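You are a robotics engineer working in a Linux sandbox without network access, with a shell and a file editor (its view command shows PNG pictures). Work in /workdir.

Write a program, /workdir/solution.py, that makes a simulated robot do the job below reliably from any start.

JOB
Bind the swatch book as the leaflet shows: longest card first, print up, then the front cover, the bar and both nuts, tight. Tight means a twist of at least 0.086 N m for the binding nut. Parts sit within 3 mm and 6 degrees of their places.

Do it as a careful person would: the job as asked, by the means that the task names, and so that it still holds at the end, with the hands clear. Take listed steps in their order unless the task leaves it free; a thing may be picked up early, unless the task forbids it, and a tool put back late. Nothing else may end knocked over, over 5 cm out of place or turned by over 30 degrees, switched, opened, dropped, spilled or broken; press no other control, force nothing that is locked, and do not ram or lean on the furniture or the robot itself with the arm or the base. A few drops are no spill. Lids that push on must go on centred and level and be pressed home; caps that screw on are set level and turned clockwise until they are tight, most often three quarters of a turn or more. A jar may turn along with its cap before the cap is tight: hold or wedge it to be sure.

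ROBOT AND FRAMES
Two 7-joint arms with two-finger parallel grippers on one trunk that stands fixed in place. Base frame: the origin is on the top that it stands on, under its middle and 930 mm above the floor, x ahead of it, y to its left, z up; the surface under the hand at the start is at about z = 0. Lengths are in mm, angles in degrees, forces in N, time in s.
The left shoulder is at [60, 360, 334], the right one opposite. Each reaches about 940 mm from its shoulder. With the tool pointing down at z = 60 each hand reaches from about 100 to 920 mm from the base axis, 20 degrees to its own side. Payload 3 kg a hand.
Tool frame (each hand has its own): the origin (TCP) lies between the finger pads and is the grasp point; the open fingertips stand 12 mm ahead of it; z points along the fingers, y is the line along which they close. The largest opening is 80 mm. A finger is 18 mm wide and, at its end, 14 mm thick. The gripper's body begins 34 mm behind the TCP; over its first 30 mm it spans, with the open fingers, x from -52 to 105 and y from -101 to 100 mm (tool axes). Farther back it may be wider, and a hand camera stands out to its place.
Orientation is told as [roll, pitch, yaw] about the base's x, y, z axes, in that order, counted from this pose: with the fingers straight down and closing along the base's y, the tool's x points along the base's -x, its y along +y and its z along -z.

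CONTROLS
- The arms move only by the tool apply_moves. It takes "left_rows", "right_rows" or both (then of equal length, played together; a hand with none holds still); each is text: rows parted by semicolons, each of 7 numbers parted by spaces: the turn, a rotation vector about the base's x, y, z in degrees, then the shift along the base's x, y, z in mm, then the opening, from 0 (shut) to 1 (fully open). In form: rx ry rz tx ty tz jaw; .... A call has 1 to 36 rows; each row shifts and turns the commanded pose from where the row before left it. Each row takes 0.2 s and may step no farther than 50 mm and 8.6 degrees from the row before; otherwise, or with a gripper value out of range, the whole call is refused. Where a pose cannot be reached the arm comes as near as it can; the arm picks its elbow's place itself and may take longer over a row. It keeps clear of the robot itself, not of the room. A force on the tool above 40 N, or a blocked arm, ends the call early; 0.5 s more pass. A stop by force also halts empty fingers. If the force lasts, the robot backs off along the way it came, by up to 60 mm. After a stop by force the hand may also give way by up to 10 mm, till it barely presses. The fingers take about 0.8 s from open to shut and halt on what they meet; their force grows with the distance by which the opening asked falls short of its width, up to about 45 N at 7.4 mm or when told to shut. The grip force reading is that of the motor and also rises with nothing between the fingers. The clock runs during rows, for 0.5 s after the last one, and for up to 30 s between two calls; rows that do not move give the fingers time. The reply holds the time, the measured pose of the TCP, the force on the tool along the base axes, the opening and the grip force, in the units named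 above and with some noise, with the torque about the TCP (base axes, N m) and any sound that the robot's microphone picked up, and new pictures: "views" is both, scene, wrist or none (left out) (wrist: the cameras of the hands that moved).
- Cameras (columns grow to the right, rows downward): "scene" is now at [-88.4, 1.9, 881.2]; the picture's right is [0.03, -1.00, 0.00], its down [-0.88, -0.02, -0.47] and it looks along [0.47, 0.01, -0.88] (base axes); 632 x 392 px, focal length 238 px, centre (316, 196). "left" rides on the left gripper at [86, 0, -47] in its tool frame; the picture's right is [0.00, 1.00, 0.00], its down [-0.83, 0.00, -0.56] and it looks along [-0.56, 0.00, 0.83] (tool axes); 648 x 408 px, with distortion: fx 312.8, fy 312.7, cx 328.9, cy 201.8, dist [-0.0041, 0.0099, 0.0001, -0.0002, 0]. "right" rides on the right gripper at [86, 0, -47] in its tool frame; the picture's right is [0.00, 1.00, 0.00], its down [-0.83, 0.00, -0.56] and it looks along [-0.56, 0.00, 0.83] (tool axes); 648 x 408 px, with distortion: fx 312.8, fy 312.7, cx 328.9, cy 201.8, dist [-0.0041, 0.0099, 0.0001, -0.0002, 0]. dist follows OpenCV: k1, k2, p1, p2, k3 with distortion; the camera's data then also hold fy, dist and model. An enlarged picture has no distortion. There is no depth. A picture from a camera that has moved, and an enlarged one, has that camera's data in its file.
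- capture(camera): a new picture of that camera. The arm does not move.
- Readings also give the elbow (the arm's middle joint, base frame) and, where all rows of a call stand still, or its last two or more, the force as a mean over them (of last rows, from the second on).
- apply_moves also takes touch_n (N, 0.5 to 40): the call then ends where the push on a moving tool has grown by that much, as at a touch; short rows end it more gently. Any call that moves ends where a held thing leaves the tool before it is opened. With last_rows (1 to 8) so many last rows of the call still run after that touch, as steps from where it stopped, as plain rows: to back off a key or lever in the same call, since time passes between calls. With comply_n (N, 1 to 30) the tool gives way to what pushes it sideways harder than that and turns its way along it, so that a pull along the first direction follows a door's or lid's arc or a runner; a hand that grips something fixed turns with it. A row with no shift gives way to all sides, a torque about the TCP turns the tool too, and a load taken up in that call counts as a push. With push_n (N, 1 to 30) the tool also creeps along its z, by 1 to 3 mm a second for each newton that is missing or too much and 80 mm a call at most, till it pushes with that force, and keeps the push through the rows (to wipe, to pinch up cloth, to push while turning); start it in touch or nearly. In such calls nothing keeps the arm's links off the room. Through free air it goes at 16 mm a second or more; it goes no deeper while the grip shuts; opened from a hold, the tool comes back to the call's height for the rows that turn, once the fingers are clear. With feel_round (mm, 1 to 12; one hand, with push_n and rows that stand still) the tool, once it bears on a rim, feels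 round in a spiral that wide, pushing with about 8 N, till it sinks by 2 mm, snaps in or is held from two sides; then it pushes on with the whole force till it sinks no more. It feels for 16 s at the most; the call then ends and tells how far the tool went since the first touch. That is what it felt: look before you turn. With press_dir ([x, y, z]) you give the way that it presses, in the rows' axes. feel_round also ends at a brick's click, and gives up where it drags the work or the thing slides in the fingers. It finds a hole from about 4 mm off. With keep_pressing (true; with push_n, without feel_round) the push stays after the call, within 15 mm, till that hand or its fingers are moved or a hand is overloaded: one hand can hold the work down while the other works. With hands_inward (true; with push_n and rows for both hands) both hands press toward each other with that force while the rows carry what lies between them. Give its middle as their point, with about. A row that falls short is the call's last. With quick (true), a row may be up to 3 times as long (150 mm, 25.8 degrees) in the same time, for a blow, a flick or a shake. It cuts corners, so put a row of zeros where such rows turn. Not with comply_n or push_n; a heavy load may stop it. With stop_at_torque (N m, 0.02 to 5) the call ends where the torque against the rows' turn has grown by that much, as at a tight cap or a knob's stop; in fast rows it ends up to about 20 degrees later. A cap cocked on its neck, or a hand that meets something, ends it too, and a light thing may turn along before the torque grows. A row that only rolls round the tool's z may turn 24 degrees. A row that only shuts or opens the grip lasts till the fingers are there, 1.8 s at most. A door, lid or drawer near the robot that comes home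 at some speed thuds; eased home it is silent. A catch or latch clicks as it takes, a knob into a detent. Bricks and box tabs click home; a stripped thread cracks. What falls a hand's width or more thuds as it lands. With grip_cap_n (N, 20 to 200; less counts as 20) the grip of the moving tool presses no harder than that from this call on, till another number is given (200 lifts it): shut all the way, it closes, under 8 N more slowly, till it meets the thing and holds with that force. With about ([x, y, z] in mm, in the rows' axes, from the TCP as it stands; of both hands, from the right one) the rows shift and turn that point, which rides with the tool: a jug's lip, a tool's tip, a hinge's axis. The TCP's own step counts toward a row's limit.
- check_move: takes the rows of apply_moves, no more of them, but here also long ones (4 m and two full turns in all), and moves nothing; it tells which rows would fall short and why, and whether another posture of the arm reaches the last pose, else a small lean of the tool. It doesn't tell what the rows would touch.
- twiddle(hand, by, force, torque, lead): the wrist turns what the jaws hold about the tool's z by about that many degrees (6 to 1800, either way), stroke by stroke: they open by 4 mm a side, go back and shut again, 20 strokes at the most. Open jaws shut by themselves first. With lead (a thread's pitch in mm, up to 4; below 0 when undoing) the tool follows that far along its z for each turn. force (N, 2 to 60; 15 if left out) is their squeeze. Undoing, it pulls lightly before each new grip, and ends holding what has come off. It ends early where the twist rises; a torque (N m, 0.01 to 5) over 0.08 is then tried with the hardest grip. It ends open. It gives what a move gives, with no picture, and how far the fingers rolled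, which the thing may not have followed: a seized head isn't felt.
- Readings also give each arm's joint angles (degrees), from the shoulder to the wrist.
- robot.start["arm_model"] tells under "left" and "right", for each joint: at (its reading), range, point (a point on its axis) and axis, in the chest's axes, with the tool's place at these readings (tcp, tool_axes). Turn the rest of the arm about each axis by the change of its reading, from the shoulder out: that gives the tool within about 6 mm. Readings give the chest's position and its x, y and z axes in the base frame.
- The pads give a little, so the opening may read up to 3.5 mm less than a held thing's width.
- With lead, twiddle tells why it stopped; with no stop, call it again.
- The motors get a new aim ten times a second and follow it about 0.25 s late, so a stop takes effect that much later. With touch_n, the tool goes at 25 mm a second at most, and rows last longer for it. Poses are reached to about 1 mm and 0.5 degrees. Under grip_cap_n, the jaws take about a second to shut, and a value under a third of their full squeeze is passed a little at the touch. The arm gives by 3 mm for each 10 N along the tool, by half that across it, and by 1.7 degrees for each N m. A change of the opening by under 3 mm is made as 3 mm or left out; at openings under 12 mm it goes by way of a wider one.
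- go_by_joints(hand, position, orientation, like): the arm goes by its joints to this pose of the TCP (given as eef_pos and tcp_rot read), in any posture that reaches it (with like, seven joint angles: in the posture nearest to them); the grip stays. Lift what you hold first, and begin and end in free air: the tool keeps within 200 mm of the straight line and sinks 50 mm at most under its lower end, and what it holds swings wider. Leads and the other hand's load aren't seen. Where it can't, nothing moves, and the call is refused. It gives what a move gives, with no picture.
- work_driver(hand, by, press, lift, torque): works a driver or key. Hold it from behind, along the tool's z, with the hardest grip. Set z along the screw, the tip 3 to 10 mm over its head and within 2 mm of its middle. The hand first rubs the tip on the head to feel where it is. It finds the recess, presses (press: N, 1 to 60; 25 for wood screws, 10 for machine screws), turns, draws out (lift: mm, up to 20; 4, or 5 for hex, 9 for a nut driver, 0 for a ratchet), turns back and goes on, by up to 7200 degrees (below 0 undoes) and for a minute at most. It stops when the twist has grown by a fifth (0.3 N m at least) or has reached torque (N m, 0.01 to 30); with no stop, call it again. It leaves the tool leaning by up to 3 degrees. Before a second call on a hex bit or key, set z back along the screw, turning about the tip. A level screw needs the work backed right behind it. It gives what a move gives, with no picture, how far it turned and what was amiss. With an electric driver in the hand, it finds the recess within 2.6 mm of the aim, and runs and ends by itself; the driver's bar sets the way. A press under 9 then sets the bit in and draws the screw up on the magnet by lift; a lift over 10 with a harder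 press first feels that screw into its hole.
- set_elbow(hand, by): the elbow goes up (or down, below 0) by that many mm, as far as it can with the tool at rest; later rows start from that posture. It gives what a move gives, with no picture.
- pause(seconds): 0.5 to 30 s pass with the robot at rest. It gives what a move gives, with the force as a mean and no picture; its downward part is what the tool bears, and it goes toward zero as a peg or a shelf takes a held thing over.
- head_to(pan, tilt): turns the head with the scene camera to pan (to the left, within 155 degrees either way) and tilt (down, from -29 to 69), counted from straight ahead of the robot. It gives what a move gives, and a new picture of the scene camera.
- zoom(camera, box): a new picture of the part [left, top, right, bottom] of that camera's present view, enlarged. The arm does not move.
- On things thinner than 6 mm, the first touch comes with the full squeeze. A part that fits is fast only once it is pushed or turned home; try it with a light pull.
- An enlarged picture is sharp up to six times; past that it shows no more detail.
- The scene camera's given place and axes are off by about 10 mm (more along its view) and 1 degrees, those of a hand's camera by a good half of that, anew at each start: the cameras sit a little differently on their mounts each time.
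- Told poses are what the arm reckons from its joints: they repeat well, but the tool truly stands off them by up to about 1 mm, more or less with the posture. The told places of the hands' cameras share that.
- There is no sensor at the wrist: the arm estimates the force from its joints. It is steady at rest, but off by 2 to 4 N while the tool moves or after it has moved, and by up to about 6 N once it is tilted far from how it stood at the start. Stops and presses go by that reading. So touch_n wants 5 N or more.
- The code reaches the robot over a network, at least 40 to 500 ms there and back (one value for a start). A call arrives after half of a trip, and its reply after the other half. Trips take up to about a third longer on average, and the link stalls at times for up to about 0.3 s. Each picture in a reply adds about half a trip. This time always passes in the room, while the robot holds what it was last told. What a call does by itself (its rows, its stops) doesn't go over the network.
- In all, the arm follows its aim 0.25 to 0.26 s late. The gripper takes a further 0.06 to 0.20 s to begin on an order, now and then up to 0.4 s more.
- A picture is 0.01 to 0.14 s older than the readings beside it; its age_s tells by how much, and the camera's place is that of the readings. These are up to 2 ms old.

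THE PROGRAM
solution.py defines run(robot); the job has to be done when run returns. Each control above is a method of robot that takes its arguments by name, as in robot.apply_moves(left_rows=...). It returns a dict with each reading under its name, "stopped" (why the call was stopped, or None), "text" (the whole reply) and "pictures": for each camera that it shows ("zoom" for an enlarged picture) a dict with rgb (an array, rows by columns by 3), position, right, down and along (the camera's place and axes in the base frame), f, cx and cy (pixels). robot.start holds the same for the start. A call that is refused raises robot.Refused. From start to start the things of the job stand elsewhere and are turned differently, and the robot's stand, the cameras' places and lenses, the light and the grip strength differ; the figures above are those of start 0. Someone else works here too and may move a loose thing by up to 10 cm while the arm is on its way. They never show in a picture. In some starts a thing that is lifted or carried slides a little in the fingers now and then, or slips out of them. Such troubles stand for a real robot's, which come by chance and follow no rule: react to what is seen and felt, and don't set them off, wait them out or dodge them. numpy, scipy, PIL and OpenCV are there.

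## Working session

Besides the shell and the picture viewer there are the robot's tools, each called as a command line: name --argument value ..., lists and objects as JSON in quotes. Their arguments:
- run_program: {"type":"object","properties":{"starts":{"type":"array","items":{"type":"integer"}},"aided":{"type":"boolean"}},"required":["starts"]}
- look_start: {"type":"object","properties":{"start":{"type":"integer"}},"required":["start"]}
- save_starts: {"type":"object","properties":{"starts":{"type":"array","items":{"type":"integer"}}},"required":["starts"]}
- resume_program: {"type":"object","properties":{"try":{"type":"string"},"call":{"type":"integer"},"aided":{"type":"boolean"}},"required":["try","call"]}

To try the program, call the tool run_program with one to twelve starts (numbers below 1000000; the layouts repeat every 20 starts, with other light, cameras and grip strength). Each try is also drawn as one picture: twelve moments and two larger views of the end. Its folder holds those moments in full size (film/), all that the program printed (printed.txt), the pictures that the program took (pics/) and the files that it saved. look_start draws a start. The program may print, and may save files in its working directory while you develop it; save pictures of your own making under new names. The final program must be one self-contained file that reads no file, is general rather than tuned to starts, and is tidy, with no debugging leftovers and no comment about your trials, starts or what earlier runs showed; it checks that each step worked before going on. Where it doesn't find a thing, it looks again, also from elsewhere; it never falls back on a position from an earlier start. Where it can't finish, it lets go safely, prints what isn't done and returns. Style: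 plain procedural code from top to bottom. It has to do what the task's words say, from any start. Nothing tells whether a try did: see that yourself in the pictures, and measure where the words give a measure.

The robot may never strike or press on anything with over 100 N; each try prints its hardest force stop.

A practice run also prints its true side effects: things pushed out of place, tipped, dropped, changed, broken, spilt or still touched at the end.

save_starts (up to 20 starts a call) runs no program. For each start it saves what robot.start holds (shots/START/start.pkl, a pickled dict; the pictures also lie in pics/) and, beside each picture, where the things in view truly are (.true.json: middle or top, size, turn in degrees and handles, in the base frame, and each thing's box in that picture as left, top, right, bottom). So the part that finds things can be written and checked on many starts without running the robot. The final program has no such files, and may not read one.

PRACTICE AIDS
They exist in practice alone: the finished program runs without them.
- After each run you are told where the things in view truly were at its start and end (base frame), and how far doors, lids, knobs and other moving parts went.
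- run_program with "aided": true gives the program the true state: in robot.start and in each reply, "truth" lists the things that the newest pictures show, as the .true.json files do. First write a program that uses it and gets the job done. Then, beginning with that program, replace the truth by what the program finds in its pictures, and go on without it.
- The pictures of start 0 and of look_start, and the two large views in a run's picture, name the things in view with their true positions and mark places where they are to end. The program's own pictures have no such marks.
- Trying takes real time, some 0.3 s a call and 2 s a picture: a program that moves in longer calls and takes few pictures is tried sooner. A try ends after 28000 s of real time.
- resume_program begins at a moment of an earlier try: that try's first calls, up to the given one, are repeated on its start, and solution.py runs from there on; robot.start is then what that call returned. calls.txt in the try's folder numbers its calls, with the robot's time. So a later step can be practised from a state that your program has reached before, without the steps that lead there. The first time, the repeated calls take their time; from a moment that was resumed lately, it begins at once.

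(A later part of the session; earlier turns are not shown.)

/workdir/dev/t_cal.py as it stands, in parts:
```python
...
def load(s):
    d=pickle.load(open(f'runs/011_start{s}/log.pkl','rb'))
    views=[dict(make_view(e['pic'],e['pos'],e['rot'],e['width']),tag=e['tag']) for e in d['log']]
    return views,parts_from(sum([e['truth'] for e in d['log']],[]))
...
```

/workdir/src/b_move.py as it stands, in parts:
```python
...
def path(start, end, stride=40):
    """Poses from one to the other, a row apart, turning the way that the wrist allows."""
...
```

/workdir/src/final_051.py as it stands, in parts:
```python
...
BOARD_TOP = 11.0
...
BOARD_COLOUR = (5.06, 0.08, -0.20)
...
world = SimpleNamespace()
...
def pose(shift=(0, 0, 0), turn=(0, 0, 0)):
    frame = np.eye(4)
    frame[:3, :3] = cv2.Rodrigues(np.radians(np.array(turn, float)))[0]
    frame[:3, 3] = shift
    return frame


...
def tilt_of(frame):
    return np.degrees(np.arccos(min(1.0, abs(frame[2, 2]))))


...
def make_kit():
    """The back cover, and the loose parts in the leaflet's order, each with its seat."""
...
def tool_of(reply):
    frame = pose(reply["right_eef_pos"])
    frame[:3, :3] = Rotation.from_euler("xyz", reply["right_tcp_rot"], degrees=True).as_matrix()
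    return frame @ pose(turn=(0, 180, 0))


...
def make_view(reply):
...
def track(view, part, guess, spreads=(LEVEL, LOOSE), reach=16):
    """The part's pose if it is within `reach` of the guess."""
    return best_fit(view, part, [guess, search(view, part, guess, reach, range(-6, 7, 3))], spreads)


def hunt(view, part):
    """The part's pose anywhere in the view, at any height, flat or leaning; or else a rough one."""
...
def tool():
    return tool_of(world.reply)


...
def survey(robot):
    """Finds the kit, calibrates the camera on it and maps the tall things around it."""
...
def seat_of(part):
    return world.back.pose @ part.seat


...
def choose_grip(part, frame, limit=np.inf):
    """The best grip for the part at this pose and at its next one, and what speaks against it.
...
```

```bash
cd /workdir && cat src/a_head.py
```

```text
"""Binds the swatch book with the right hand and its camera.

The hand surveys the board, calibrates its camera on the parts that lie there, threads the
cards, the front cover and the bar onto the two posts, and screws both nuts tight. Each part is
measured where it lies, in the fingers and on the posts; one that slips or was moved is sought
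anew. A fallen card that leaves the fingers no room is towed into the open with the fingertips,
and one that can be reached only by its tail is first moved to free strips.
Poses are 4 x 4 matrices in the base frame; lengths are in mm and angles in degrees.
A part's frame lies on its top face, midway between its holes, with x toward its bound end.
"""
from types import SimpleNamespace

import cv2
import numpy as np
from numpy.linalg import inv, norm
from scipy.spatial.transform import Rotation

# The kit.
CARD_LENGTHS = {"red": 160, "blue": 150, "green": 140, "white": 130, "purple": 120,
                "orange": 110, "yellow": 100}
HEAD = 38.0            # from the middle of the holes to a card's bound end
POST_X = 24.0          # from that middle to either hole or post
POST_HEIGHT = 43.0     # over the back cover
BOARD_TOP = 11.0
BOARD_REACH = (165, 230)  # from the board's middle to just past its edges
RISER = 8.0            # each card waits on two wooden strips of this height
NEST = 10.0            # the width of the six blocks around the back cover, each 40 long
LANES = (63, 70)       # from the book's axis to a card that lies between the nest and the strips
NUT_TRAVEL = 6.0       # from where a nut meets the thread down to its seat
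LEAD = 0.8
TORQUE = 0.16          # N m; well over the 0.086 that counts as tight

# Colours against the board's: lightness, red-green and blue-yellow of the logarithms.
BOARD_COLOUR = (5.06, 0.08, -0.20)
COLOURS = {"board": (0, 0, 0), "shadow": (-0.8, -0.01, -0.02), "table": (-0.2, 0.02, 0.05),
           "wood": (-0.35, 0.16, -0.38), "brass": (-0.73, 0.16, -1.05),
           "steel": (-0.26, -0.07, 0.16), "black": (-0.95, -0.07, 0.2),
           "red": (-0.97, 1.33, -0.76), "blue": (-0.44, -0.63, 0.93),
           "green": (-0.71, -0.84, 0.04), "white": (0.37, -0.05, 0.1),
           "purple": (-0.34, 0.32, 0.56), "orange": (-0.51, 0.45, -1.14),
           "yellow": (-0.19, 0.06, -1.24)}
SHADED_BLACK = (-1.4, 0.03, 0.05)
BRASSY = ("brass", "wood", "orange", "yellow")  # any of these may pass for brass in the shade

# How far a part may be from where it is expected: x, y, z, roll, pitch, yaw.
LEVEL = (6, 6, 0.3, 0.1, 0.1, 5)
LOOSE = (8, 8, 8, 6, 6, 6)
CLOSE = (2, 2, 2, 3, 3, 2)
ON_POST = (0.2, 0.2, 5, 0.1, 0.1, 0.1)

# The robot.
SHOULDER = (60, -360)
LEFT_PARK = (400, 560, 360)
FULL_OPENING = 80.0
LOOKOUT_HEIGHT = 360.0
HOVER = 64.0           # the hand looks at a part from this far over its grasp
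CARRY_GAP = {"card": 20, "bar": 10, "nut": 10}  # over the posts' tips; a card may sag in the grip
TOUCH = 8.0            # N; ends a move near the work
TOW_PRESS = 8.0        # N; enough for the fingertips to slide a card

world = SimpleNamespace()


# ---------------------------------------------------------------- geometry

def pose(shift=(0, 0, 0), turn=(0, 0, 0)):
    frame = np.eye(4)
    frame[:3, :3] = cv2.Rodrigues(np.radians(np.array(turn, float)))[0]
    frame[:3, 3] = shift
    return frame


def carry(frame, points):
    return np.asarray(points, float) @ frame[:3, :3].T + frame[:3, 3]


def raised(frame, height):
    return pose((0, 0, height)) @ frame


def turn_of(frame):
    return Rotation.from_matrix(frame[:3, :3]).as_rotvec(degrees=True)


def yaw_of(frame):
    return np.degrees(np.arctan2(frame[1, 0], frame[0, 0]))


def level_at(frame, height):
    return pose((*frame[:2, 3], height), (0, 0, yaw_of(frame)))


def tilt_of(frame):
    return np.degrees(np.arccos(min(1.0, abs(frame[2, 2]))))


def is_near(one, other, shift, turn):
    step = inv(one) @ other
    return norm(step[:3, 3]) < shift and norm(turn_of(step)) < turn


def grid(xs, ys, z=0.0):
    x, y = np.meshgrid(xs, ys)
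    return np.dstack([x, y, np.full(x.shape, z)])


def solve(misfits, start, spread, scale, rounds=4):
    """Robust Gauss-Newton; the unknowns are expected to be within `spread` of zero."""
    x = np.array(start, float)
    prior = np.diag(1 / np.square(np.array(spread, float)))
    for _ in range(rounds):
        r = misfits(x)
        slope = np.column_stack([misfits(x + 0.01 * e) - r for e in np.eye(len(x))]) / 0.01
        weighted = slope.T / (scale ** 2 + r ** 2)
        x -= np.linalg.solve(weighted @ slope + prior, weighted @ r + prior @ x)
    return x


# ---------------------------------------------------------------- models of the parts

# An edge point is a row: its place, the normal of the wall that meets it, the number of its group,
# and the range of cosines between that normal and the line of sight in which it stands out.
AWAY, TOWARD, ALWAYS = (0.02, 1), (-0.72, -0.02), (-1, 1)


def ring(x, z, radius, count):
    angle = np.linspace(0, 2 * np.pi, count, endpoint=False)
    return np.column_stack([x + radius * np.cos(angle), radius * np.sin(angle), np.full(count, z)])


def rim(x, z, radius, outward, group, facing, count):
    return np.column_stack([ring(x, z, radius, count), ring(0, 0, outward, count),
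                            np.tile((group, *facing), (count, 1))])


def new_part(**shape):
    """`home` is where a card lay first; the lists hold vain searches, vain grasps and tows."""
    return SimpleNamespace(**shape, pose=None, home=None, done=False,
                           misses=[], failures=[], tows=[])


def plate(name, kind, colour, length, width, thick, rest):
    """A flat part; its edges come in three groups: sides, ends and holes."""
    head = length / 2 if kind == "bar" else HEAD
    tail = head - length
    edges = [(x, s * width / 2, 0, 0, s, 0, 0, *AWAY)
             for x in np.arange(tail + 2, head, 3) for s in (-1, 1)]
    edges += [(x, y, 0, s, 0, 0, 1, *AWAY) for x, s in ((tail, -1), (head, 1))
              for y in np.arange(2 - width / 2, width / 2 - 1, 2)]
    if kind != "back":
        bore, facing = (3.12, ALWAYS) if kind == "bar" else (3, AWAY)
        edges = np.vstack([edges] + [rim(x, 0, bore, -1, 2, facing, 24) for x in (POST_X, -POST_X)])
    face = grid(np.linspace(tail, head, length // 3), np.linspace(-width, width, width // 3) / 2)
    return new_part(name=name, kind=kind, colour=colour, head=head, tail=tail, width=width,
                    thick=thick, rest=rest, edges=np.array(edges, float), face=face.reshape(-1, 3))


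def nut(name):
    """A knurled nut; its edges are the two rims of its head and that of its bore."""
    face = np.vstack([ring(0, 0, radius, 16) for radius in (5, 7.5, 10)])
    edges = np.vstack([rim(0, -0.35, 10, 1, 0, AWAY, 48), rim(0, -8.2, 10.15, 1, 1, TOWARD, 48),
                       rim(0, -0.2, 3.1, -1, 2, AWAY, 24)])
    return new_part(name=name, kind="nut", colour="brass", head=10, tail=-10, width=20,
                    thick=12, rest=12, edges=edges, face=face)


def make_kit():
    """The back cover, and the loose parts in the leaflet's order, each with its seat."""
    back = plate("back cover", "back", "black", 170, 54, 4, 4)
    back.posts = np.vstack([ring(x, z, 2.5, 6) for x in (POST_X, -POST_X)
                            for z in np.linspace(0, POST_HEIGHT, 10)])
    colours = sorted(CARD_LENGTHS, key=CARD_LENGTHS.get, reverse=True)
    parts = [plate(c + " card", "card", c, CARD_LENGTHS[c], 48, 3, RISER + 3) for c in colours]
    parts.append(plate("front cover", "card", "black", 90, 48, 3, RISER + 3))
    parts.append(plate("bar", "bar", "steel", 72, 22, 8, 8))
    height = 0
    for part in parts:
        height += part.thick
        part.seat = pose((0, 0, height))
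    for name, x in (("outer nut", POST_X), ("inner nut", -POST_X)):
        parts.append(nut(name))
        parts[-1].seat = pose((x, 0, height + 12))
    return back, parts


def middle_of(part):
    return pose(((part.head + part.tail) / 2, 0, 0))


def covers(part, points, margin):
    """Which points, given in the part's frame, lie over its outline grown by a margin."""
    x, y = points[..., 0], points[..., 1]
    if part.kind == "nut":
        return np.hypot(x, y) < part.head + margin
    return (x > part.tail - margin) & (x < part.head + margin) & (abs(y) < part.width / 2 + margin)


def end_for_end(part, frame):
    return frame @ pose((part.head + part.tail, 0, 0), (0, 0, 180))


def beyond_board(points):
    """How far each point lies beyond the board's edges; below 0 on the board."""
    return (abs(points[..., :2] - world.zone[:2, 3]) - BOARD_REACH).max(axis=-1)


# ---------------------------------------------------------------- pictures

def project(view, points, mount=None):
    camera = view.tool @ (world.mount if mount is None else mount)
    local = (points - camera[:3, 3]) @ camera[:3, :3]
    flat = local[..., :2] / np.maximum(local[..., 2:], 5)
    r2 = np.minimum(flat[..., :1] ** 2 + flat[..., 1:] ** 2, 3)
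    return flat * (1 + view.dist[0] * r2 + view.dist[1] * r2 ** 2) * view.focal + view.centre


def sample(image, pixels):
    mode = cv2.INTER_NEAREST if image.dtype == np.uint8 else cv2.INTER_LINEAR
    return cv2.remap(image, pixels.astype(np.float32), None, mode)


def tool_of(reply):
    frame = pose(reply["right_eef_pos"])
    frame[:3, :3] = Rotation.from_euler("xyz", reply["right_tcp_rot"], degrees=True).as_matrix()
    return frame @ pose(turn=(0, 180, 0))


def told_mount(reply):
    """The camera's pose on the tool as the robot tells it."""
    picture = reply["pictures"]["right"]
    camera = pose(picture["position"])
    axes = np.column_stack([picture["right"], picture["down"], picture["along"]])
    camera[:3, :3] = Rotation.from_matrix(axes).as_matrix()
    return inv(tool_of(reply)) @ camera


def make_view(reply):
    picture = reply["pictures"]["right"]
    rgb = np.asarray(picture["rgb"], np.float32)
    view = SimpleNamespace(
        tool=tool_of(reply), focal=np.array([picture["f"], picture.get("fy", picture["f"])]),
        centre=np.array([picture["cx"], picture["cy"]]), dist=picture.get("dist", (0, 0)),
        log=np.log(cv2.GaussianBlur(rgb, (0, 0), 0.8) + 25),
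        linear=cv2.GaussianBlur((rgb / 255) ** 2.2, (0, 0), 0.7),
        clear=np.zeros(rgb.shape[:2], np.uint8))
    view.clear[2:-2, 2:-2] = 1
    inner = reply["right_grip_width"] / 2
    for side in (-1, 1):
        corners = [(x, side * (inner + y), z) for x in (-12, 12)
                   for y, z in ((0, 14), (18, 14), (0, -14), (20, -40), (55, -40))]
        outline = project(view, carry(view.tool, corners)).round().astype(np.int32)
        cv2.fillConvexPoly(view.clear, cv2.convexHull(outline), 0)
    view.tones = view.log @ np.float32([[1 / 3, 1, -0.5], [1 / 3, -1, -0.5], [1 / 3, 0, 1]])
    view.tones -= board_tone(view)
    view.labels = name_colours(view.tones)
    return view


def in_sight(view, image, points):
    """What the image holds at those of a grid of points that the fingers do not hide."""
    pixels = project(view, points)
    return sample(image, pixels)[sample(view.clear, pixels) > 0]


def board_tone(view):
    """The board's tone. Its tint is learnt from high up; lower down a card may fill the view."""
    spots = carry(world.zone, grid(np.arange(-150, 151, 4), np.arange(-200, 201, 4)))
    found = in_sight(view, view.tones, spots)
    if view.tool[2, 3] > LOOKOUT_HEIGHT - 10:
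        world.board = np.array(BOARD_COLOUR)
        for tolerance in (0.16, 0.1, 0.07):
            near = found[norm((found - world.board) * (0.2, 1, 1), axis=1) < tolerance]
            if len(near) > 50:
                world.board = np.median(near, axis=0)
    near = found[norm(found[:, 1:] - world.board[1:], axis=1) < 0.05]
    return np.r_[np.median(near[:, 0]), world.board[1:]] if len(near) > 50 else world.board


def name_colours(tones):
    """For each pixel the number of the nearest of COLOURS; glare may make a card paler."""
    shades = list(enumerate(np.array(list(COLOURS.values()), float)))
    shades += [(number, 0.55 * tone + (0.1, 0, 0)) for number, tone in shades
               if list(COLOURS)[number] in CARD_LENGTHS and norm(tone[1:]) > 0.5]
    shades.append((list(COLOURS).index("black"), SHADED_BLACK))
    weight = np.float32([0.35, 1, 1])
    centres = np.float32([tone for _, tone in shades]) * weight
    nearest = ((tones * weight) @ centres.T - (centres ** 2).sum(axis=1) / 2).argmax(axis=2)
    return np.uint8([number for number, _ in shades])[nearest]


def has_hue(view, part, frame):
    """Whether the part's face, where the pose puts it, has the part's hue in any light."""
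    tones = in_sight(view, view.tones, carry(frame, part.face[None]))
    if len(tones) == 0:
        return False
    tint, own = complex(*np.median(tones, axis=0)[1:]), complex(*COLOURS[part.colour][1:])
    if abs(own) < 0.4:
        return abs(tint) < 0.4
    return abs(tint) > 0.3 and abs(np.angle(tint / own, deg=True)) < 12


def colour_signs(view, part, points, colours):
    """For a grid of points: 1 where it shows one of the colours, 0 where it is hidden, else -1."""
    pixels = project(view, points)
    seen = sample(view.clear, pixels) > 0
    match = seen & np.isin(sample(view.labels, pixels), [list(COLOURS).index(c) for c in colours])
    if part.kind == "nut":
        bore = int(7.5 / norm(points[0, 1] - points[0, 0]) + 0.01) | 1
        match = cv2.morphologyEx(np.uint8(match), cv2.MORPH_CLOSE, np.ones((bore, bore)))
    rays = points - (view.tool @ world.mount)[:3, 3]
    for other in [world.back] + world.parts:
        if other is not part and other.colour == part.colour and other.pose is not None:
            there = points + rays * (other.pose[2, 3] - points[..., 2:]) / rays[..., 2:]
            if other.pose[2, 3] > points[..., 2].mean() - 9 and part is not world.back:
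                seen &= ~covers(other, carry(inv(other.pose), there), 3)
    return np.float32(seen) * np.where(match, np.float32(1), np.float32(-1))


def search(view, part, around, reach, turns):
    """The pose, in the plane of `around`, at which the part's outline best fits its colour."""
    step = 3.0 if reach > 100 else 1.5
    own = int((np.hypot(part.head - part.tail, part.width) / 2 + 9) / step)
    ticks = step * np.arange(-own - int(reach / step), own + int(reach / step) + 1)
    centre = around @ middle_of(part)
    points = carry(centre, grid(ticks, ticks, -part.thick / 3))
    same = colour_signs(view, part, points, [part.colour])
    alike = colour_signs(view, part, points, BRASSY) if part.kind == "nut" else same
    doubt = np.clip(beyond_board(points) / 150, 0, 0.4)
    doubt += sum(0.6 * (norm(points[..., :2] - miss[:2, 3], axis=2) < 40) for miss in part.misses)
    patch = grid(step * np.arange(-own, own + 1), step * np.arange(-own, own + 1))
    best, found = 0.35, None
    for turn in [0] if part.kind == "nut" else turns:
        local = carry(middle_of(part) @ pose(turn=(0, 0, -turn)), patch)
        inside = np.float32(covers(part, local, -1))
        halo = np.float32(covers(part, local, 8) & ~covers(part, local, 2))
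        score = cv2.filter2D(same, -1, inside / inside.sum()) - doubt
        score -= 0.6 * cv2.filter2D(alike, -1, halo / halo.sum())
        _, top, _, (column, row) = cv2.minMaxLoc(score[own:-own, own:-own])
        if top > best:
            shift = (ticks[own + column], ticks[own + row], 0)
            best, found = top, centre @ pose(shift, (0, 0, turn)) @ inv(middle_of(part))
    return found


def trace_edges(view, part, frame, reach):
    """Finds the part's silhouette within `reach` pixels of where the pose puts it."""
    points, normals = part.edges[:, :3], part.edges[:, 3:6]
    groups, least, most = part.edges[:, 6:].T
    rays = points - (inv(frame) @ view.tool @ world.mount)[:3, 3]
    away = (rays * normals).sum(axis=1) / norm(rays, axis=1)
    keep = (least < away) & (away < most)
    points, normals, groups = points[keep], normals[keep], groups[keep]
    at = project(view, carry(frame, points))
    along = project(view, carry(frame, points + 0.1 * np.cross((0, 0, 1), normals))) - at
    along /= norm(along, axis=1, keepdims=True) + 1e-9
    across = along[:, ::-1] * (1, -1)
    outward = project(view, carry(frame, points + 0.1 * normals)) - at
    across *= np.sign((across * outward).sum(axis=1, keepdims=True))
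    steps = np.arange(-reach - 2.5, reach + 2.6, 0.5)
    line = at[:, None] + steps[:, None] * across[:, None]
    seen = sample(view.clear, line[:, 4:-4]).all(axis=1)
    log, linear = (sum(sample(image, line + k * along[:, None]) for k in (-1, 0, 1)) / 3
                   for image in (view.log, view.linear))
    contrast = norm(log[:, 6:-4] - log[:, 4:-6], axis=2)
    unlike = norm(log[:, 1:-9] - log[:, :3].mean(axis=1, keepdims=True), axis=2)
    coarse = (contrast * np.exp(-(unlike / 0.3) ** 2)).argmax(axis=1)
    rows = np.arange(len(points))
    window = coarse[:, None] + np.arange(1, 10)
    slope = norm(linear[rows[:, None], window + 1] - linear[rows[:, None], window - 1], axis=2)
    peak = slope[:, 1:-1].argmax(axis=1) + 1
    left, top, right = (slope[rows, peak + k] for k in (-1, 0, 1))
    fine = np.clip((left - right) / np.minimum(left - 2 * top + right, -1e-9) / 2, -1, 1)
    offset = steps[window[rows, peak]] + fine / 2
    good = seen & (contrast[rows, coarse] > 0.04)
    return SimpleNamespace(view=view, points=points[good], groups=groups[good],
                           pixels=(at + offset[:, None] * across)[good], across=across[good],
                           sought=groups[seen])


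def misfit(trace, frame, mount=None):
    offset = project(trace.view, carry(frame, trace.points), mount) - trace.pixels
    return (offset * trace.across).sum(axis=1)


def fit(view, part, guess, spread):
    """The part's pose from its edges, and the share of them that bear it out.

    That is 0 unless two groups of edges agree; where little else is in sight, the holes suffice.
    """
    x = np.zeros(6)
    spread = (*spread[:5], 0.01) if part.kind == "nut" else spread
    for reach in (8, 4, 3):
        trace = trace_edges(view, part, guess @ pose(x[:3], x[3:]), reach)
        x = solve(lambda x: misfit(trace, guess @ pose(x[:3], x[3:])), x, spread, reach / 5)
    frame = guess @ pose(x[:3], x[3:])
    hits = trace.groups[abs(misfit(trace, frame)) < 0.9]
    shares = [(hits == group).sum() / max(11, (trace.sought == group).sum()) for group in range(3)]
    only_holes = (trace.sought == 2).sum() > max(36, 3 * (trace.sought != 2).sum())
    agreed = shares[2] > 0.7 if only_holes else sorted(shares)[1] >= 0.45
    if not agreed or any(abs(x) > 2 * np.array(spread) + 1) or not has_hue(view, part, frame):
        return frame, 0
    return frame, len(hits) / (len(trace.sought) + 10)


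def best_fit(view, part, guesses, spreads):
    """The best of the fits from these guesses, or None; early and level ones are favoured."""
    best, found = 0, None
    for spread in spreads:
        for guess in guesses:
            if guess is not None:
                frame, support = fit(view, part, guess, spread)
                support *= 0.88 if spread == LOOSE else 1
                if support > 1.04 * best:
                    best, found = support, frame
    return found


def print_evidence(view, card, frame):
    """How strongly the picture shows holes and print where this pose puts them."""
    face = in_sight(view, view.log, carry(frame, card.face[None]))
    if len(face) == 0:
        return 0
    evidence = 0
    for spots in grid((-POST_X, POST_X), [0]), grid(card.tail + np.r_[4:10], np.r_[-12:-4, 5:13]):
        pixels = project(view, carry(frame, spots))
        evidence += np.mean(norm(sample(view.log, pixels) - np.median(face, axis=0), axis=2)
                            * sample(view.clear, pixels))
    return evidence


def right_way_round(views, part, frame):
    """A card's pose or its end-for-end twin, whichever the pictures bear out."""
    if frame is None or part.kind != "card":
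        return frame
    return max(frame, end_for_end(part, frame),
               key=lambda way: sum(print_evidence(view, part, way) for view in views))


def lacks_holes(view, part, frame):
    """Whether a card shows no holes where this pose puts them in plain sight."""
    trace = trace_edges(view, part, frame, 3)
    hits = trace.groups[abs(misfit(trace, frame)) < 0.9]
    return part.kind == "card" and (trace.sought == 2).sum() > 15 and (hits == 2).sum() < 4


def shows_posts(views, frame):
    """Whether the pictures show brass where this pose of the back cover puts the posts' feet."""
    feet = carry(frame, np.vstack([grid((-POST_X, POST_X), [0], z) for z in (3, 6, 9, 12)]))
    tones = np.vstack([in_sight(view, view.tones, feet) for view in views])
    return (tones[:, 2] < -0.25).sum() > 0.65 * max(8, len(tones))


def detect(view, part):
    """Looks for the part anywhere on and around the board."""
    around = raised(world.zone, part.rest) @ inv(middle_of(part))
    rough = search(view, part, around, 330, range(-180, 0, 6))
    if rough is None:
        return None
    return right_way_round([view], part, search(view, part, rough, 4, np.arange(-3, 3.1, 1.5)))


def track(view, part, guess, spreads=(LEVEL, LOOSE), reach=16):
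    """The part's pose if it is within `reach` of the guess."""
    return best_fit(view, part, [guess, search(view, part, guess, reach, range(-6, 7, 3))], spreads)


def hunt(view, part):
    """The part's pose anywhere in the view, at any height, flat or leaning; or else a rough one."""
    rough = detect(view, part)
    if rough is None:
        return None
    eye = (view.tool @ world.mount)[:3, 3]
    ray = (rough @ middle_of(part))[:3, 3] - eye
    guesses = []
    for floor in (BOARD_TOP, BOARD_TOP + part.rest - part.thick, 30, 45, 0):
        level = pose(eye + ray * (floor + part.thick - eye[2]) / ray[2], (0, 0, yaw_of(rough)))
        for tilt in ((0, 0, 0), (0, 15, 0), (0, -15, 0), (20, 0, 0), (-20, 0, 0)):
            guess = level @ pose(turn=tilt) @ inv(middle_of(part))
            guesses.append(search(view, part, guess, 16, range(-8, 9, 4)))
    frame = best_fit(view, part, guesses, [LEVEL, LOOSE])
    return rough if frame is None else right_way_round([view], part, frame)


def calibrate(views):
    """Fits the camera's mount and the places of the flat parts to all the views at once.

    It takes two rounds, since a mount that is far off shows few parts in the near views at first.
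    """
    plates = [p for p in [world.back] + world.parts if p.kind != "nut" and p.pose is not None]
    start = world.mount

    def unpack(x):
        moves = zip(plates, x[6:].reshape(-1, 3))
        return (start @ pose(x[:3], x[3:6]),
                [part.pose @ pose((m[0], m[1], 0), (0, 0, m[2])) for part, m in moves])

    def misfits(x):
        mount, frames = unpack(x)
        return np.concatenate([[]] + [misfit(trace, frames[k], mount) for k, trace in traces])

    spread = (10, 10, 10, 1, 1, 1) + (20, 20, 5) * len(plates)
    x = np.zeros(len(spread))
    frames = [part.pose for part in plates]
    for _ in range(2):
        traces = []
        for view in views:
            for k, part in enumerate(plates):
                rough = search(view, part, frames[k], 30, range(-6, 7, 3))
                frame = best_fit(view, part, [rough], [(6, 6, 10, 1, 1, 3)])
                if frame is not None:
                    traces.append((k, trace_edges(view, part, frame, 2)))
        x = solve(misfits, x, spread, 20, 2)
        x = solve(misfits, x, spread, 2, 3)
        world.mount, frames = unpack(x)
    all_used = len({id(trace.view) for _, trace in traces}) == len(views)
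    traces = [(k, trace_edges(view, part, frames[k], 3))
              for view in views for k, part in enumerate(plates)]
    traces = [(k, trace) for k, trace in traces if len(trace.points) > 10]
    x = solve(misfits, x, spread, 0.5, 3)
    if not (all_used and traces) or np.median(abs(misfits(x))) > 0.7:
        world.mount = start
        return False
    world.mount, frames = unpack(x)
    for part, frame in zip(plates, frames):
        part.pose = frame
    return True


def tall_things(views):
    """Points on whatever stands high around the board, by sweeping a plane through the views."""
    def local_mean(image):
        return cv2.blur(image, (7, 7))

    def texture(view, points):
        pixels = project(view, points)
        grey = sample(view.grey, pixels)
        grey -= local_mean(grey)
        seen = local_mean(np.float32(sample(view.clear, pixels))) > 0.99
        return grey, local_mean(grey ** 2), seen

    for view in views:
        view.grey = view.log.mean(axis=2)
    camera = views[0].tool @ world.mount
    eye = camera[:3, 3]
    rays = grid(np.arange(-1.05, 1.05, 0.0064), np.arange(-0.65, 0.66, 0.0064), 1)
    rays = rays @ camera[:3, :3].T
    rays /= -rays[..., 2:]
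    own, own_power, own_seen = texture(views[0], eye + 100 * rays)
    drops = 1 / np.linspace(1 / (eye[2] + 8), 1 / (eye[2] - 210), 60)
    scores = []
    for drop in drops:
        agreements = []
        for view in views[1:]:
            grey, power, seen = texture(view, eye + drop * rays)
            agreements.append(seen * local_mean(own * grey) / np.sqrt(own_power * power + 1e-8))
        scores.append(np.min(agreements, axis=0))
    level = np.argmax(scores, axis=0).astype(np.uint8)
    sure = own_seen & (np.max(scores, axis=0) > 0.8) & (own_power > 0.02 ** 2)
    sure &= cv2.absdiff(level, cv2.medianBlur(level, 5)) <= 1
    sure &= (drops[level] < eye[2] - 35) & (level < len(drops) - 1)
    sure = cv2.morphologyEx(np.uint8(sure), cv2.MORPH_OPEN, np.ones((3, 3), np.uint8)) > 0
    points = (eye + drops[level][..., None] * rays)[sure]
    points = points[beyond_board(points) > 0]
    columns = np.vstack([points - (0, 0, depth) for depth in range(0, 200, 12)])
    return (5, 5, 12) * np.unique(np.round(columns[columns[:, 2] > 15] / (5, 5, 12)), axis=0)
```

View /workdir/runs/051_start231/film.png

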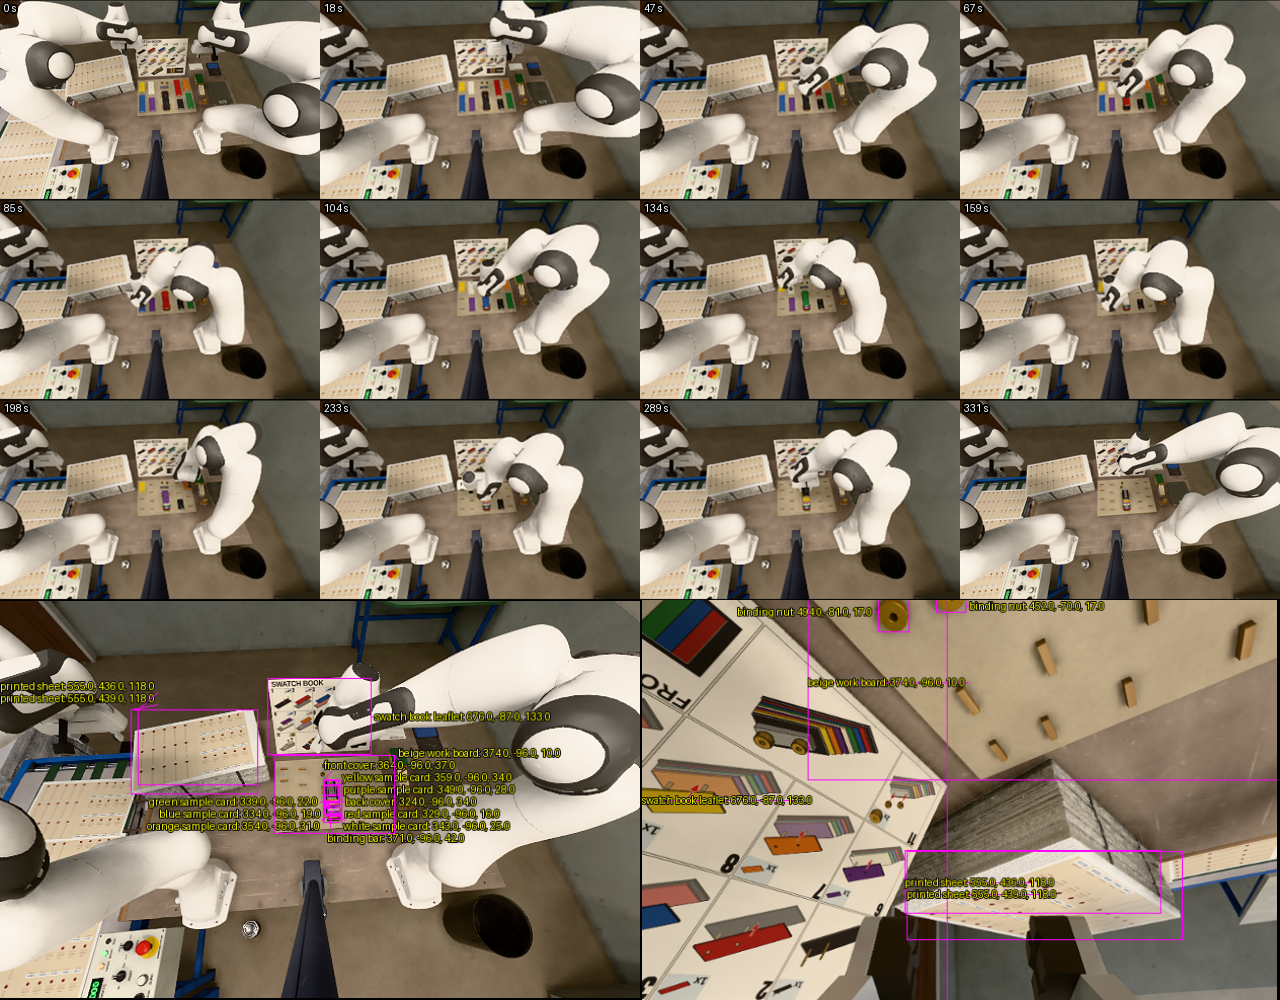

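View /workdir/runs/051_start233/film.png

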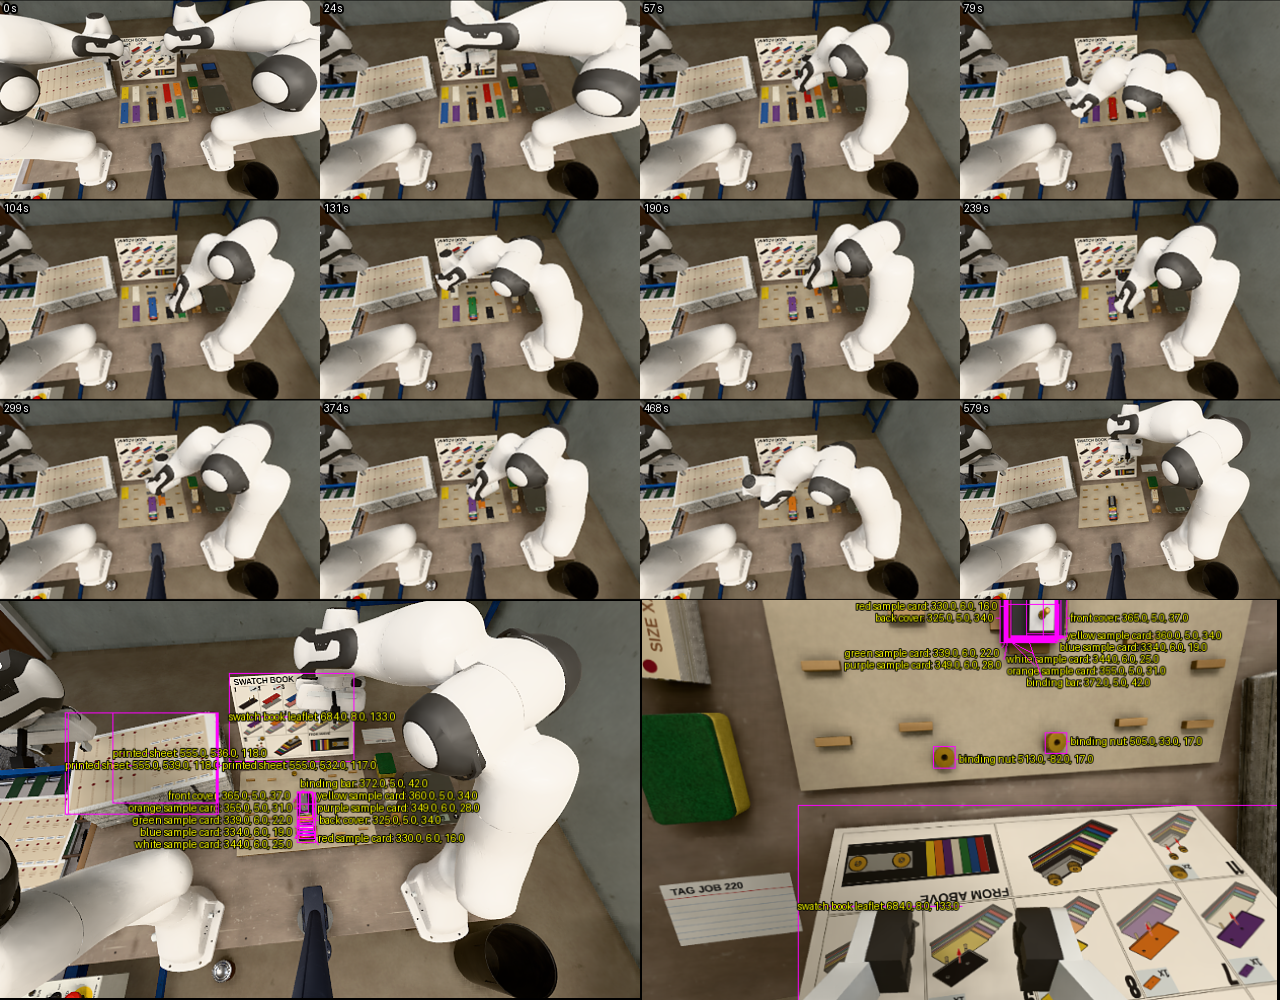

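```bash
cd /workdir && ls -ld --time-style=full-iso runs/051_start*/film.png | awk '{print $7,$9}'; for s in 231 233; do ls --time-style=full-iso -l runs/051_start$s/pics | sed -n '2p;$p' | awk '{print $7,$9}'; ls runs/051_start$s/pics/*.png | tail -14 | xargs -n1 basename | tr '\n' ' '; echo; done; nproc; cat dev/rp.py | head -60; cat runs/051_start231/pics/$(ls runs/051_start231/pics | grep json | tail -1)
```

```text
00:00:00.000000000 runs/051_start228/film.png
00:00:00.000000000 runs/051_start229/film.png
00:00:00.000000000 runs/051_start230/film.png
00:00:00.000000000 runs/051_start231/film.png
00:00:00.000000000 runs/051_start232/film.png
00:00:00.000000000 runs/051_start233/film.png
00:00:00.000000000 runs/051_start234/film.png
00:00:00.000000000 runs/051_start235/film.png
00:00:00.000000000 runs/051_start236/film.png
00:00:00.000000000 runs/051_start237/film.png
00:00:00.000000000 runs/051_start238/film.png
00:00:00.000000000 runs/051_start239/film.png
00:00:00.000000000 000_left.json
00:00:00.000000000 224_right.png
189_right.png 193_right.png 196_right.png 198_right.png 201_right.png 203_right.png 205_right.png 210_right.png 212_right.png 214_right.png 217_right.png 220_right.png 222_right.png 224_right.png 
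00:00:00.000000000 000_left.json
00:00:00.000000000 359_right.png
321_right.png 325_right.png 328_right.png 331_right.png 334_right.png 336_right.png 339_right.png 344_right.png 346_right.png 350_right.png 353_right.png 355_right.png 357_right.png 359_right.png 
2
"""offline helpers on logged tries"""
import sys,pickle,time,os,re
os.system("cd /workdir; cat src/a_head.py src/b_move.py > /tmp/sol.py"); sys.path.insert(0,"/tmp")
from sol import *
import sol
np.set_printoptions(precision=2,suppress=True,linewidth=200)
def load(run):
    d=pickle.load(open(f'/workdir/runs/{run}/log.pkl','rb'))
    w=d['world']; world.mount=w['mount']; world.zone=w['zone']; world.tall=w['tall']
    world.back,world.parts=make_kit(); world.back.pose=w['back'].pose
    world.board=np.array(BOARD_COLOUR); [vw(d,n) for n in (3,9)]
    return d
def rep(d,n):
    r=dict(d['log'][n-1][2]); pic=dict(r['pictures']['right']); pic['rgb']=cv2.imdecode(pic['rgb'],1); r['pictures']={'right':pic}; return r
def vw(d,n):
    r=rep(d,n); v=make_view(r); v.rgb=r['pictures']['right']['rgb']; v.truth=r.get('truth',[]); v.n=n; return v
def part_named(n): return next(p for p in [world.back]+world.parts if p.name.startswith(n))
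def true_pose(v,p,near=None):
    n=p.name.replace(' card',' sample card')
    ts=[t for t in v.truth if t['name']==n or (p.kind in('nut','bar') and p.kind in t['name'])]
    if not ts: return None
    t=ts[0] if near is None else min(ts,key=lambda t:norm(np.array(t['centre'][:2])-near[:2]))
    return pose(np.array(t['centre'])+(0,0,p.thick/2),(0,0,0 if p.kind=='nut' else t['yaw']+90))@inv(middle_of(p))
PAL=np.uint8([(170,160,140),(60,55,50),(110,90,80),(200,150,90),(150,110,0),(130,140,170),(0,0,0),(255,0,0),(0,60,255),(0,200,0),(255,255,255),(160,0,220),(255,130,0),(255,255,0)])
def overlay(v,p=None,frame=None,k=1.5,reach=3,labels=False):
    rgb=PAL[v.labels]*v.clear[...,None] if labels else v.rgb
    im=cv2.resize(np.ascontiguousarray(rgb[...,::-1]),None,fx=k,fy=k,interpolation=cv2.INTER_CUBIC)
    if frame is not None:
        t=trace_edges(v,p,frame,reach)
        for q in project(v,carry(frame,t.points)): cv2.circle(im,tuple(np.round((q+.5)*k-.5).astype(int)),1,(255,255,0),-1)
        for q in t.pixels: cv2.circle(im,tuple(np.round((q+.5)*k-.5).astype(int)),1,(0,0,255),-1)
    cv2.putText(im,f'#{v.n}',(3,18),0,.6,(0,255,255),2)
    return im
def sheet(ims,cols,out='/tmp/m.png'):
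    while len(ims)%cols: ims.append(0*ims[0])
    cv2.imwrite(out,np.vstack([np.hstack(ims[i:i+cols]) for i in range(0,len(ims),cols)]))
def gap(one, other):
    step = inv(one) @ other
    return norm(step[:3, 3]), norm(turn_of(step))
{"position": [401.2, -150.3, 98.7], "right": [-0.8547, 0.5169, 0.0486], "down": [0.3318, 0.4719, 0.8168], "along": [0.3992, 0.7143, -0.5748], "f": 312.8, "cx": 328.9, "cy": 201.8, "fy": 312.7, "dist": [-0.0041, 0.0099, 0.0001, -0.0002, 0], "model": "radial", "age_s": 0.02}
```

```bash
cd /workdir && python3 - <<'E'
import glob, cv2, numpy as np, os
for s in (231,233):
    fs=sorted(glob.glob(f'runs/051_start{s}/pics/*.png'))[-12:]
    ims=[]
    for f in fs:
        im=cv2.resize(cv2.imread(f),(432,272)); cv2.putText(im,os.path.basename(f),(5,20),0,0.6,(0,255,255),2); ims.append(im)
    cv2.imwrite(f'/tmp/last{s}.png',np.vstack([np.hstack(ims[i:i+3]) for i in range(0,12,3)]))
E
```

```text
(no output)
```

View /tmp/last231.png

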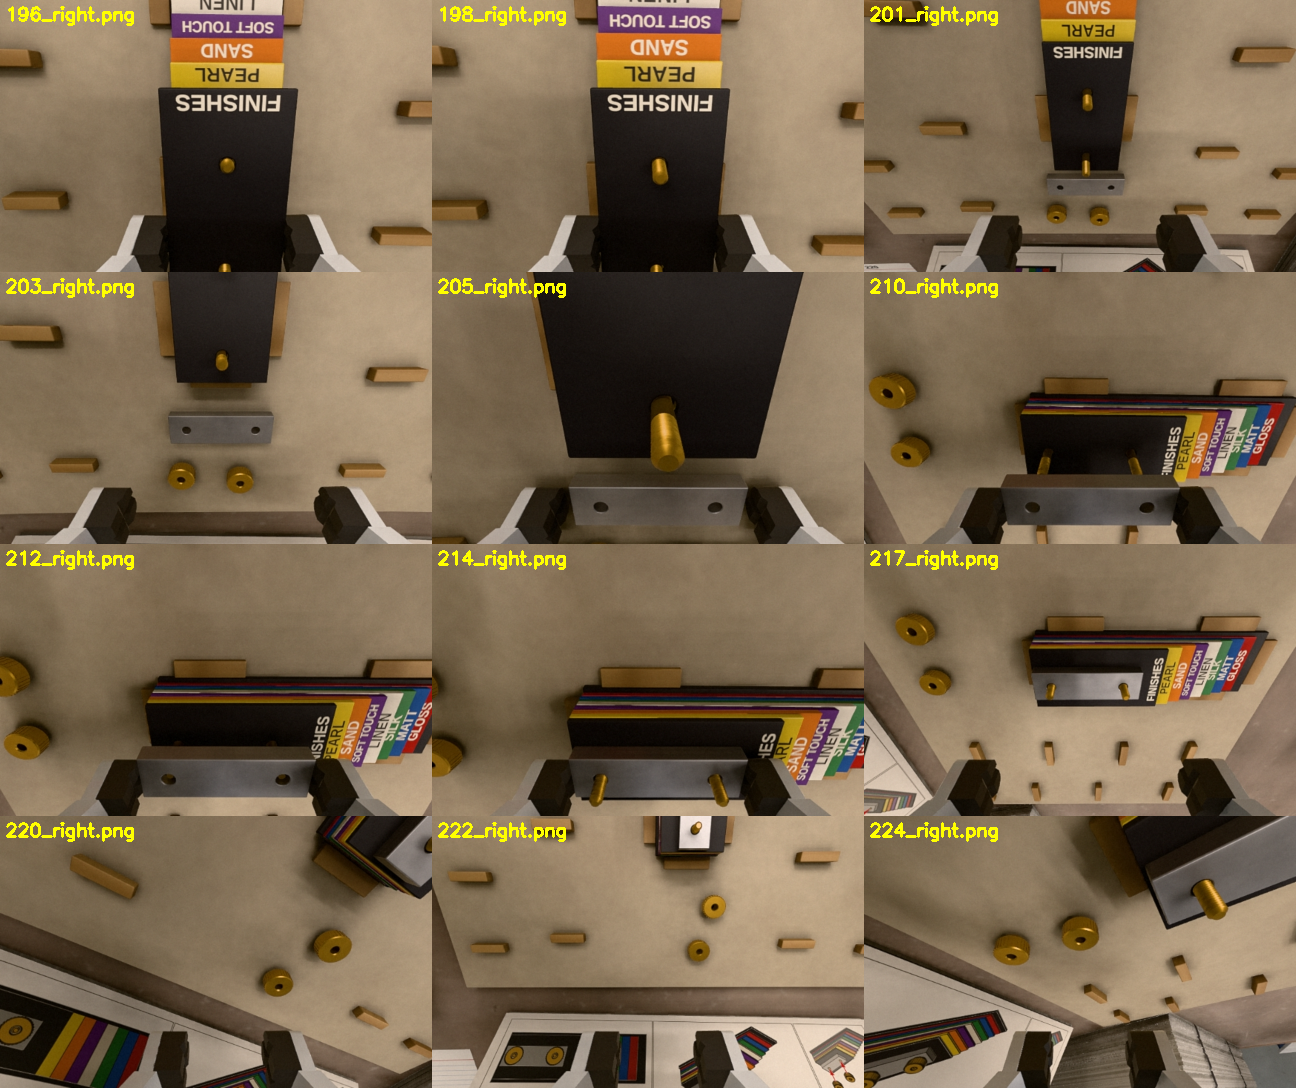

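View /tmp/last233.png

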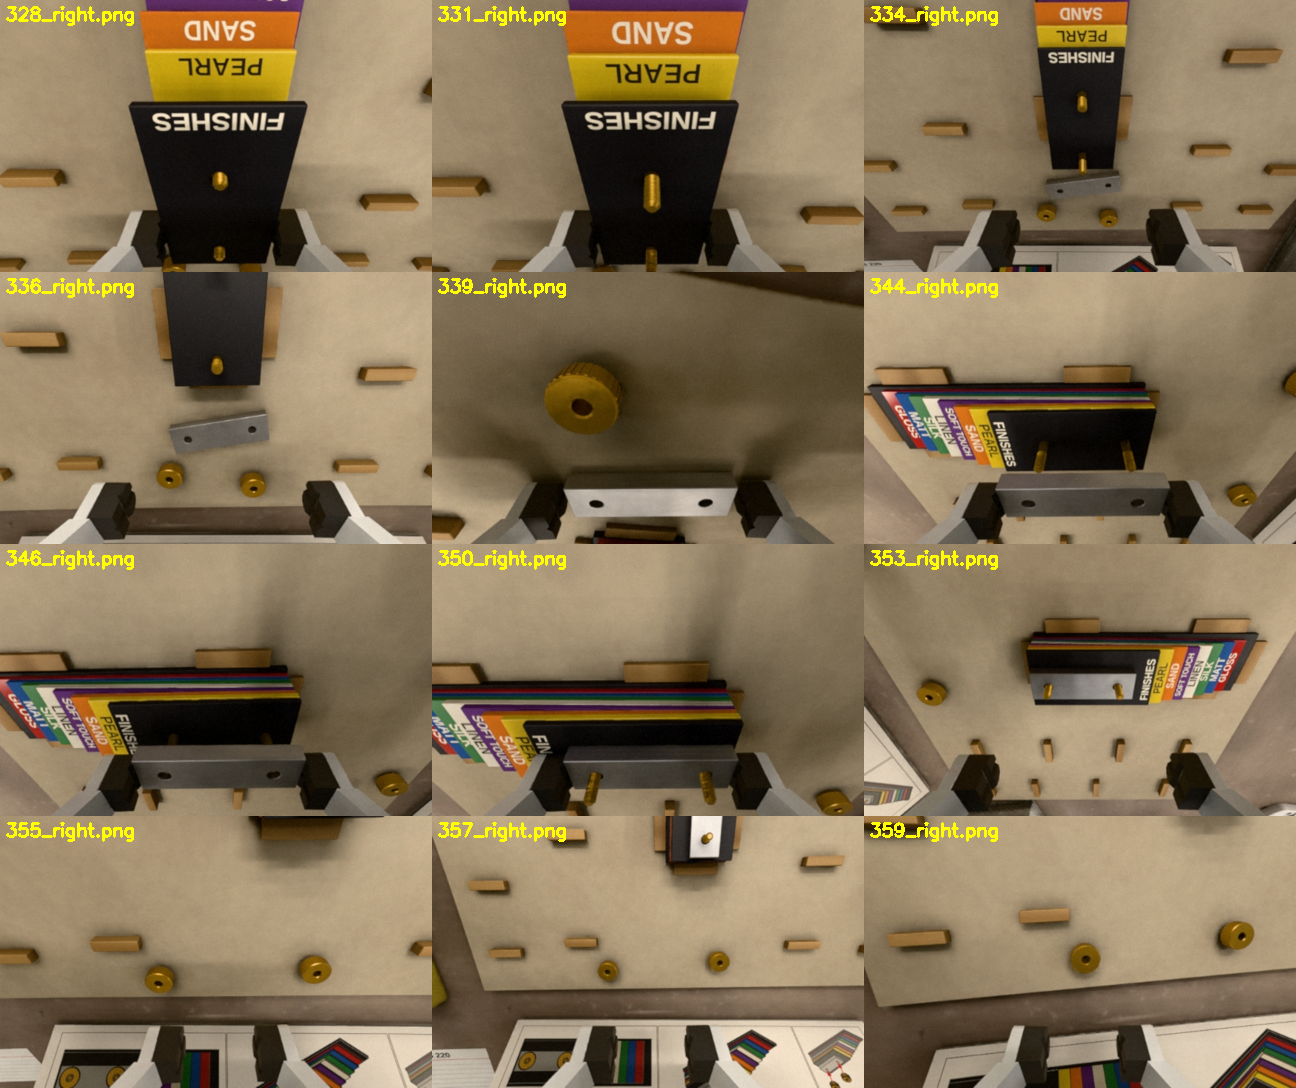

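```bash
cd /workdir && export OMP_NUM_THREADS=1 && cat > dev/t_nut.py <<'E'
import sys,json,glob,os
sys.path.insert(0,'/workdir/dev')
import importlib.util
spec=importlib.util.spec_from_file_location('sol',sys.argv[1]); sol=importlib.util.module_from_spec(spec); spec.loader.exec_module(sol)
globals().update({k:v for k,v in vars(sol).items() if not k.startswith('__')})
import pickle
np.set_printoptions(precision=1,suppress=True)
def cam(j):
    c=pose(j['position']); c[:3,:3]=Rotation.from_matrix(np.column_stack([j['right'],j['down'],j['along']])).as_matrix(); return c
j0=json.load(open('start0/pics/000_right.json'))
M=inv(tool_of({'right_eef_pos':[531.2,-275.4,315.1],'right_tcp_rot':[0,0,0.1]}))@cam(j0)
def reply(f,w=80):
    j=json.load(open(f[:-4]+'.json')); j['rgb']=cv2.imread(f)[...,::-1]
    t=cam(j)@inv(M); r=Rotation.from_matrix((t@pose(turn=(0,-180,0)))[:3,:3]).as_euler('xyz',degrees=True)
    return {'right_eef_pos':t[:3,3],'right_tcp_rot':r,'right_grip_width':w,'pictures':{'right':j}}
s=sys.argv[2]
fs=[f for f in sorted(glob.glob(f'runs/051_start{s}/pics/*_right.png')) if '000_' not in f]
cache=f'/tmp/w{s}.pkl'
world.opening=80; world.mount=M; world.zone=pose((370,0,BOARD_TOP)); world.board=np.array(BOARD_COLOUR); world.tall=np.zeros((0,3)); world.back,world.parts=make_kit()
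if os.path.exists(cache): vars(world).update(pickle.load(open(cache,'rb')))
else:
    it=iter(fs); sol.look_from=lambda r,st: make_view(reply(next(it)))
    print('survey',sol.survey(None)); pickle.dump(vars(world),open(cache,'wb'))
def show(n,f): print(n, None if f is None else (f[:3,3], 'tilt %.1f'%tilt_of(f)))
for p in world.parts[:9]: p.pose=seat_of(p); p.done=True
nut=world.parts[9]; show('outer',nut.pose); show('inner',world.parts[10].pose); print('cost',choose_grip(nut,nut.pose)[1])
a,b,c=[make_view(reply(f,32)) for f in fs[-3:]]
for v in a,b,c: print('tool',v.tool[:3,3],'tilt %.1f'%tilt_of(v.tool))
show('track',track(a,nut,nut.pose))
nut.pose=hunt(b,nut); show('hunt',nut.pose); print('cost',choose_grip(nut,nut.pose)[1])
f=track(c,nut,nut.pose); show('track',f)
if f is not None: nut.pose=f; print('cost',choose_grip(nut,nut.pose)[1])
E
(timeout 100 python3 dev/t_nut.py src/final_051.py 231 > /tmp/o231 2>&1 & timeout 100 python3 dev/t_nut.py src/final_051.py 233 > /tmp/o233 2>&1; wait); cat /tmp/o231 /tmp/o233
```

```text
survey True
outer (array([ 496. , -124.5,   23. ]), 'tilt 0.0')
inner (array([500.5, -78. ,  23. ]), 'tilt 0.0')
cost 0.0
tool [ 496.  -124.3   89.8] tilt 0.2
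tool [ 496.9 -123.8  149.8] tilt 14.9
tool [451.6 -66.8  85.2] tilt 20.8
track None
hunt (array([451.4, -66.3,  14.4]), 'tilt 21.5')
cost 15.36542556814045
track None
survey True
outer (array([493. , -37.5,  23. ]), 'tilt 0.0')
inner (array([503.5,  30. ,  23. ]), 'tilt 0.0')
cost 0.0
tool [494.9 -38.   89.6] tilt 0.2
tool [494.3 -37.5 150.1] tilt 14.8
tool [537.5 -93.3  84.3] tilt 20.0
track None
hunt (array([514.3, -82. ,  23.1]), 'tilt 0.0')
cost 0.0
track (array([514.2, -82. ,  23.1]), 'tilt 0.0')
cost 0.0
```

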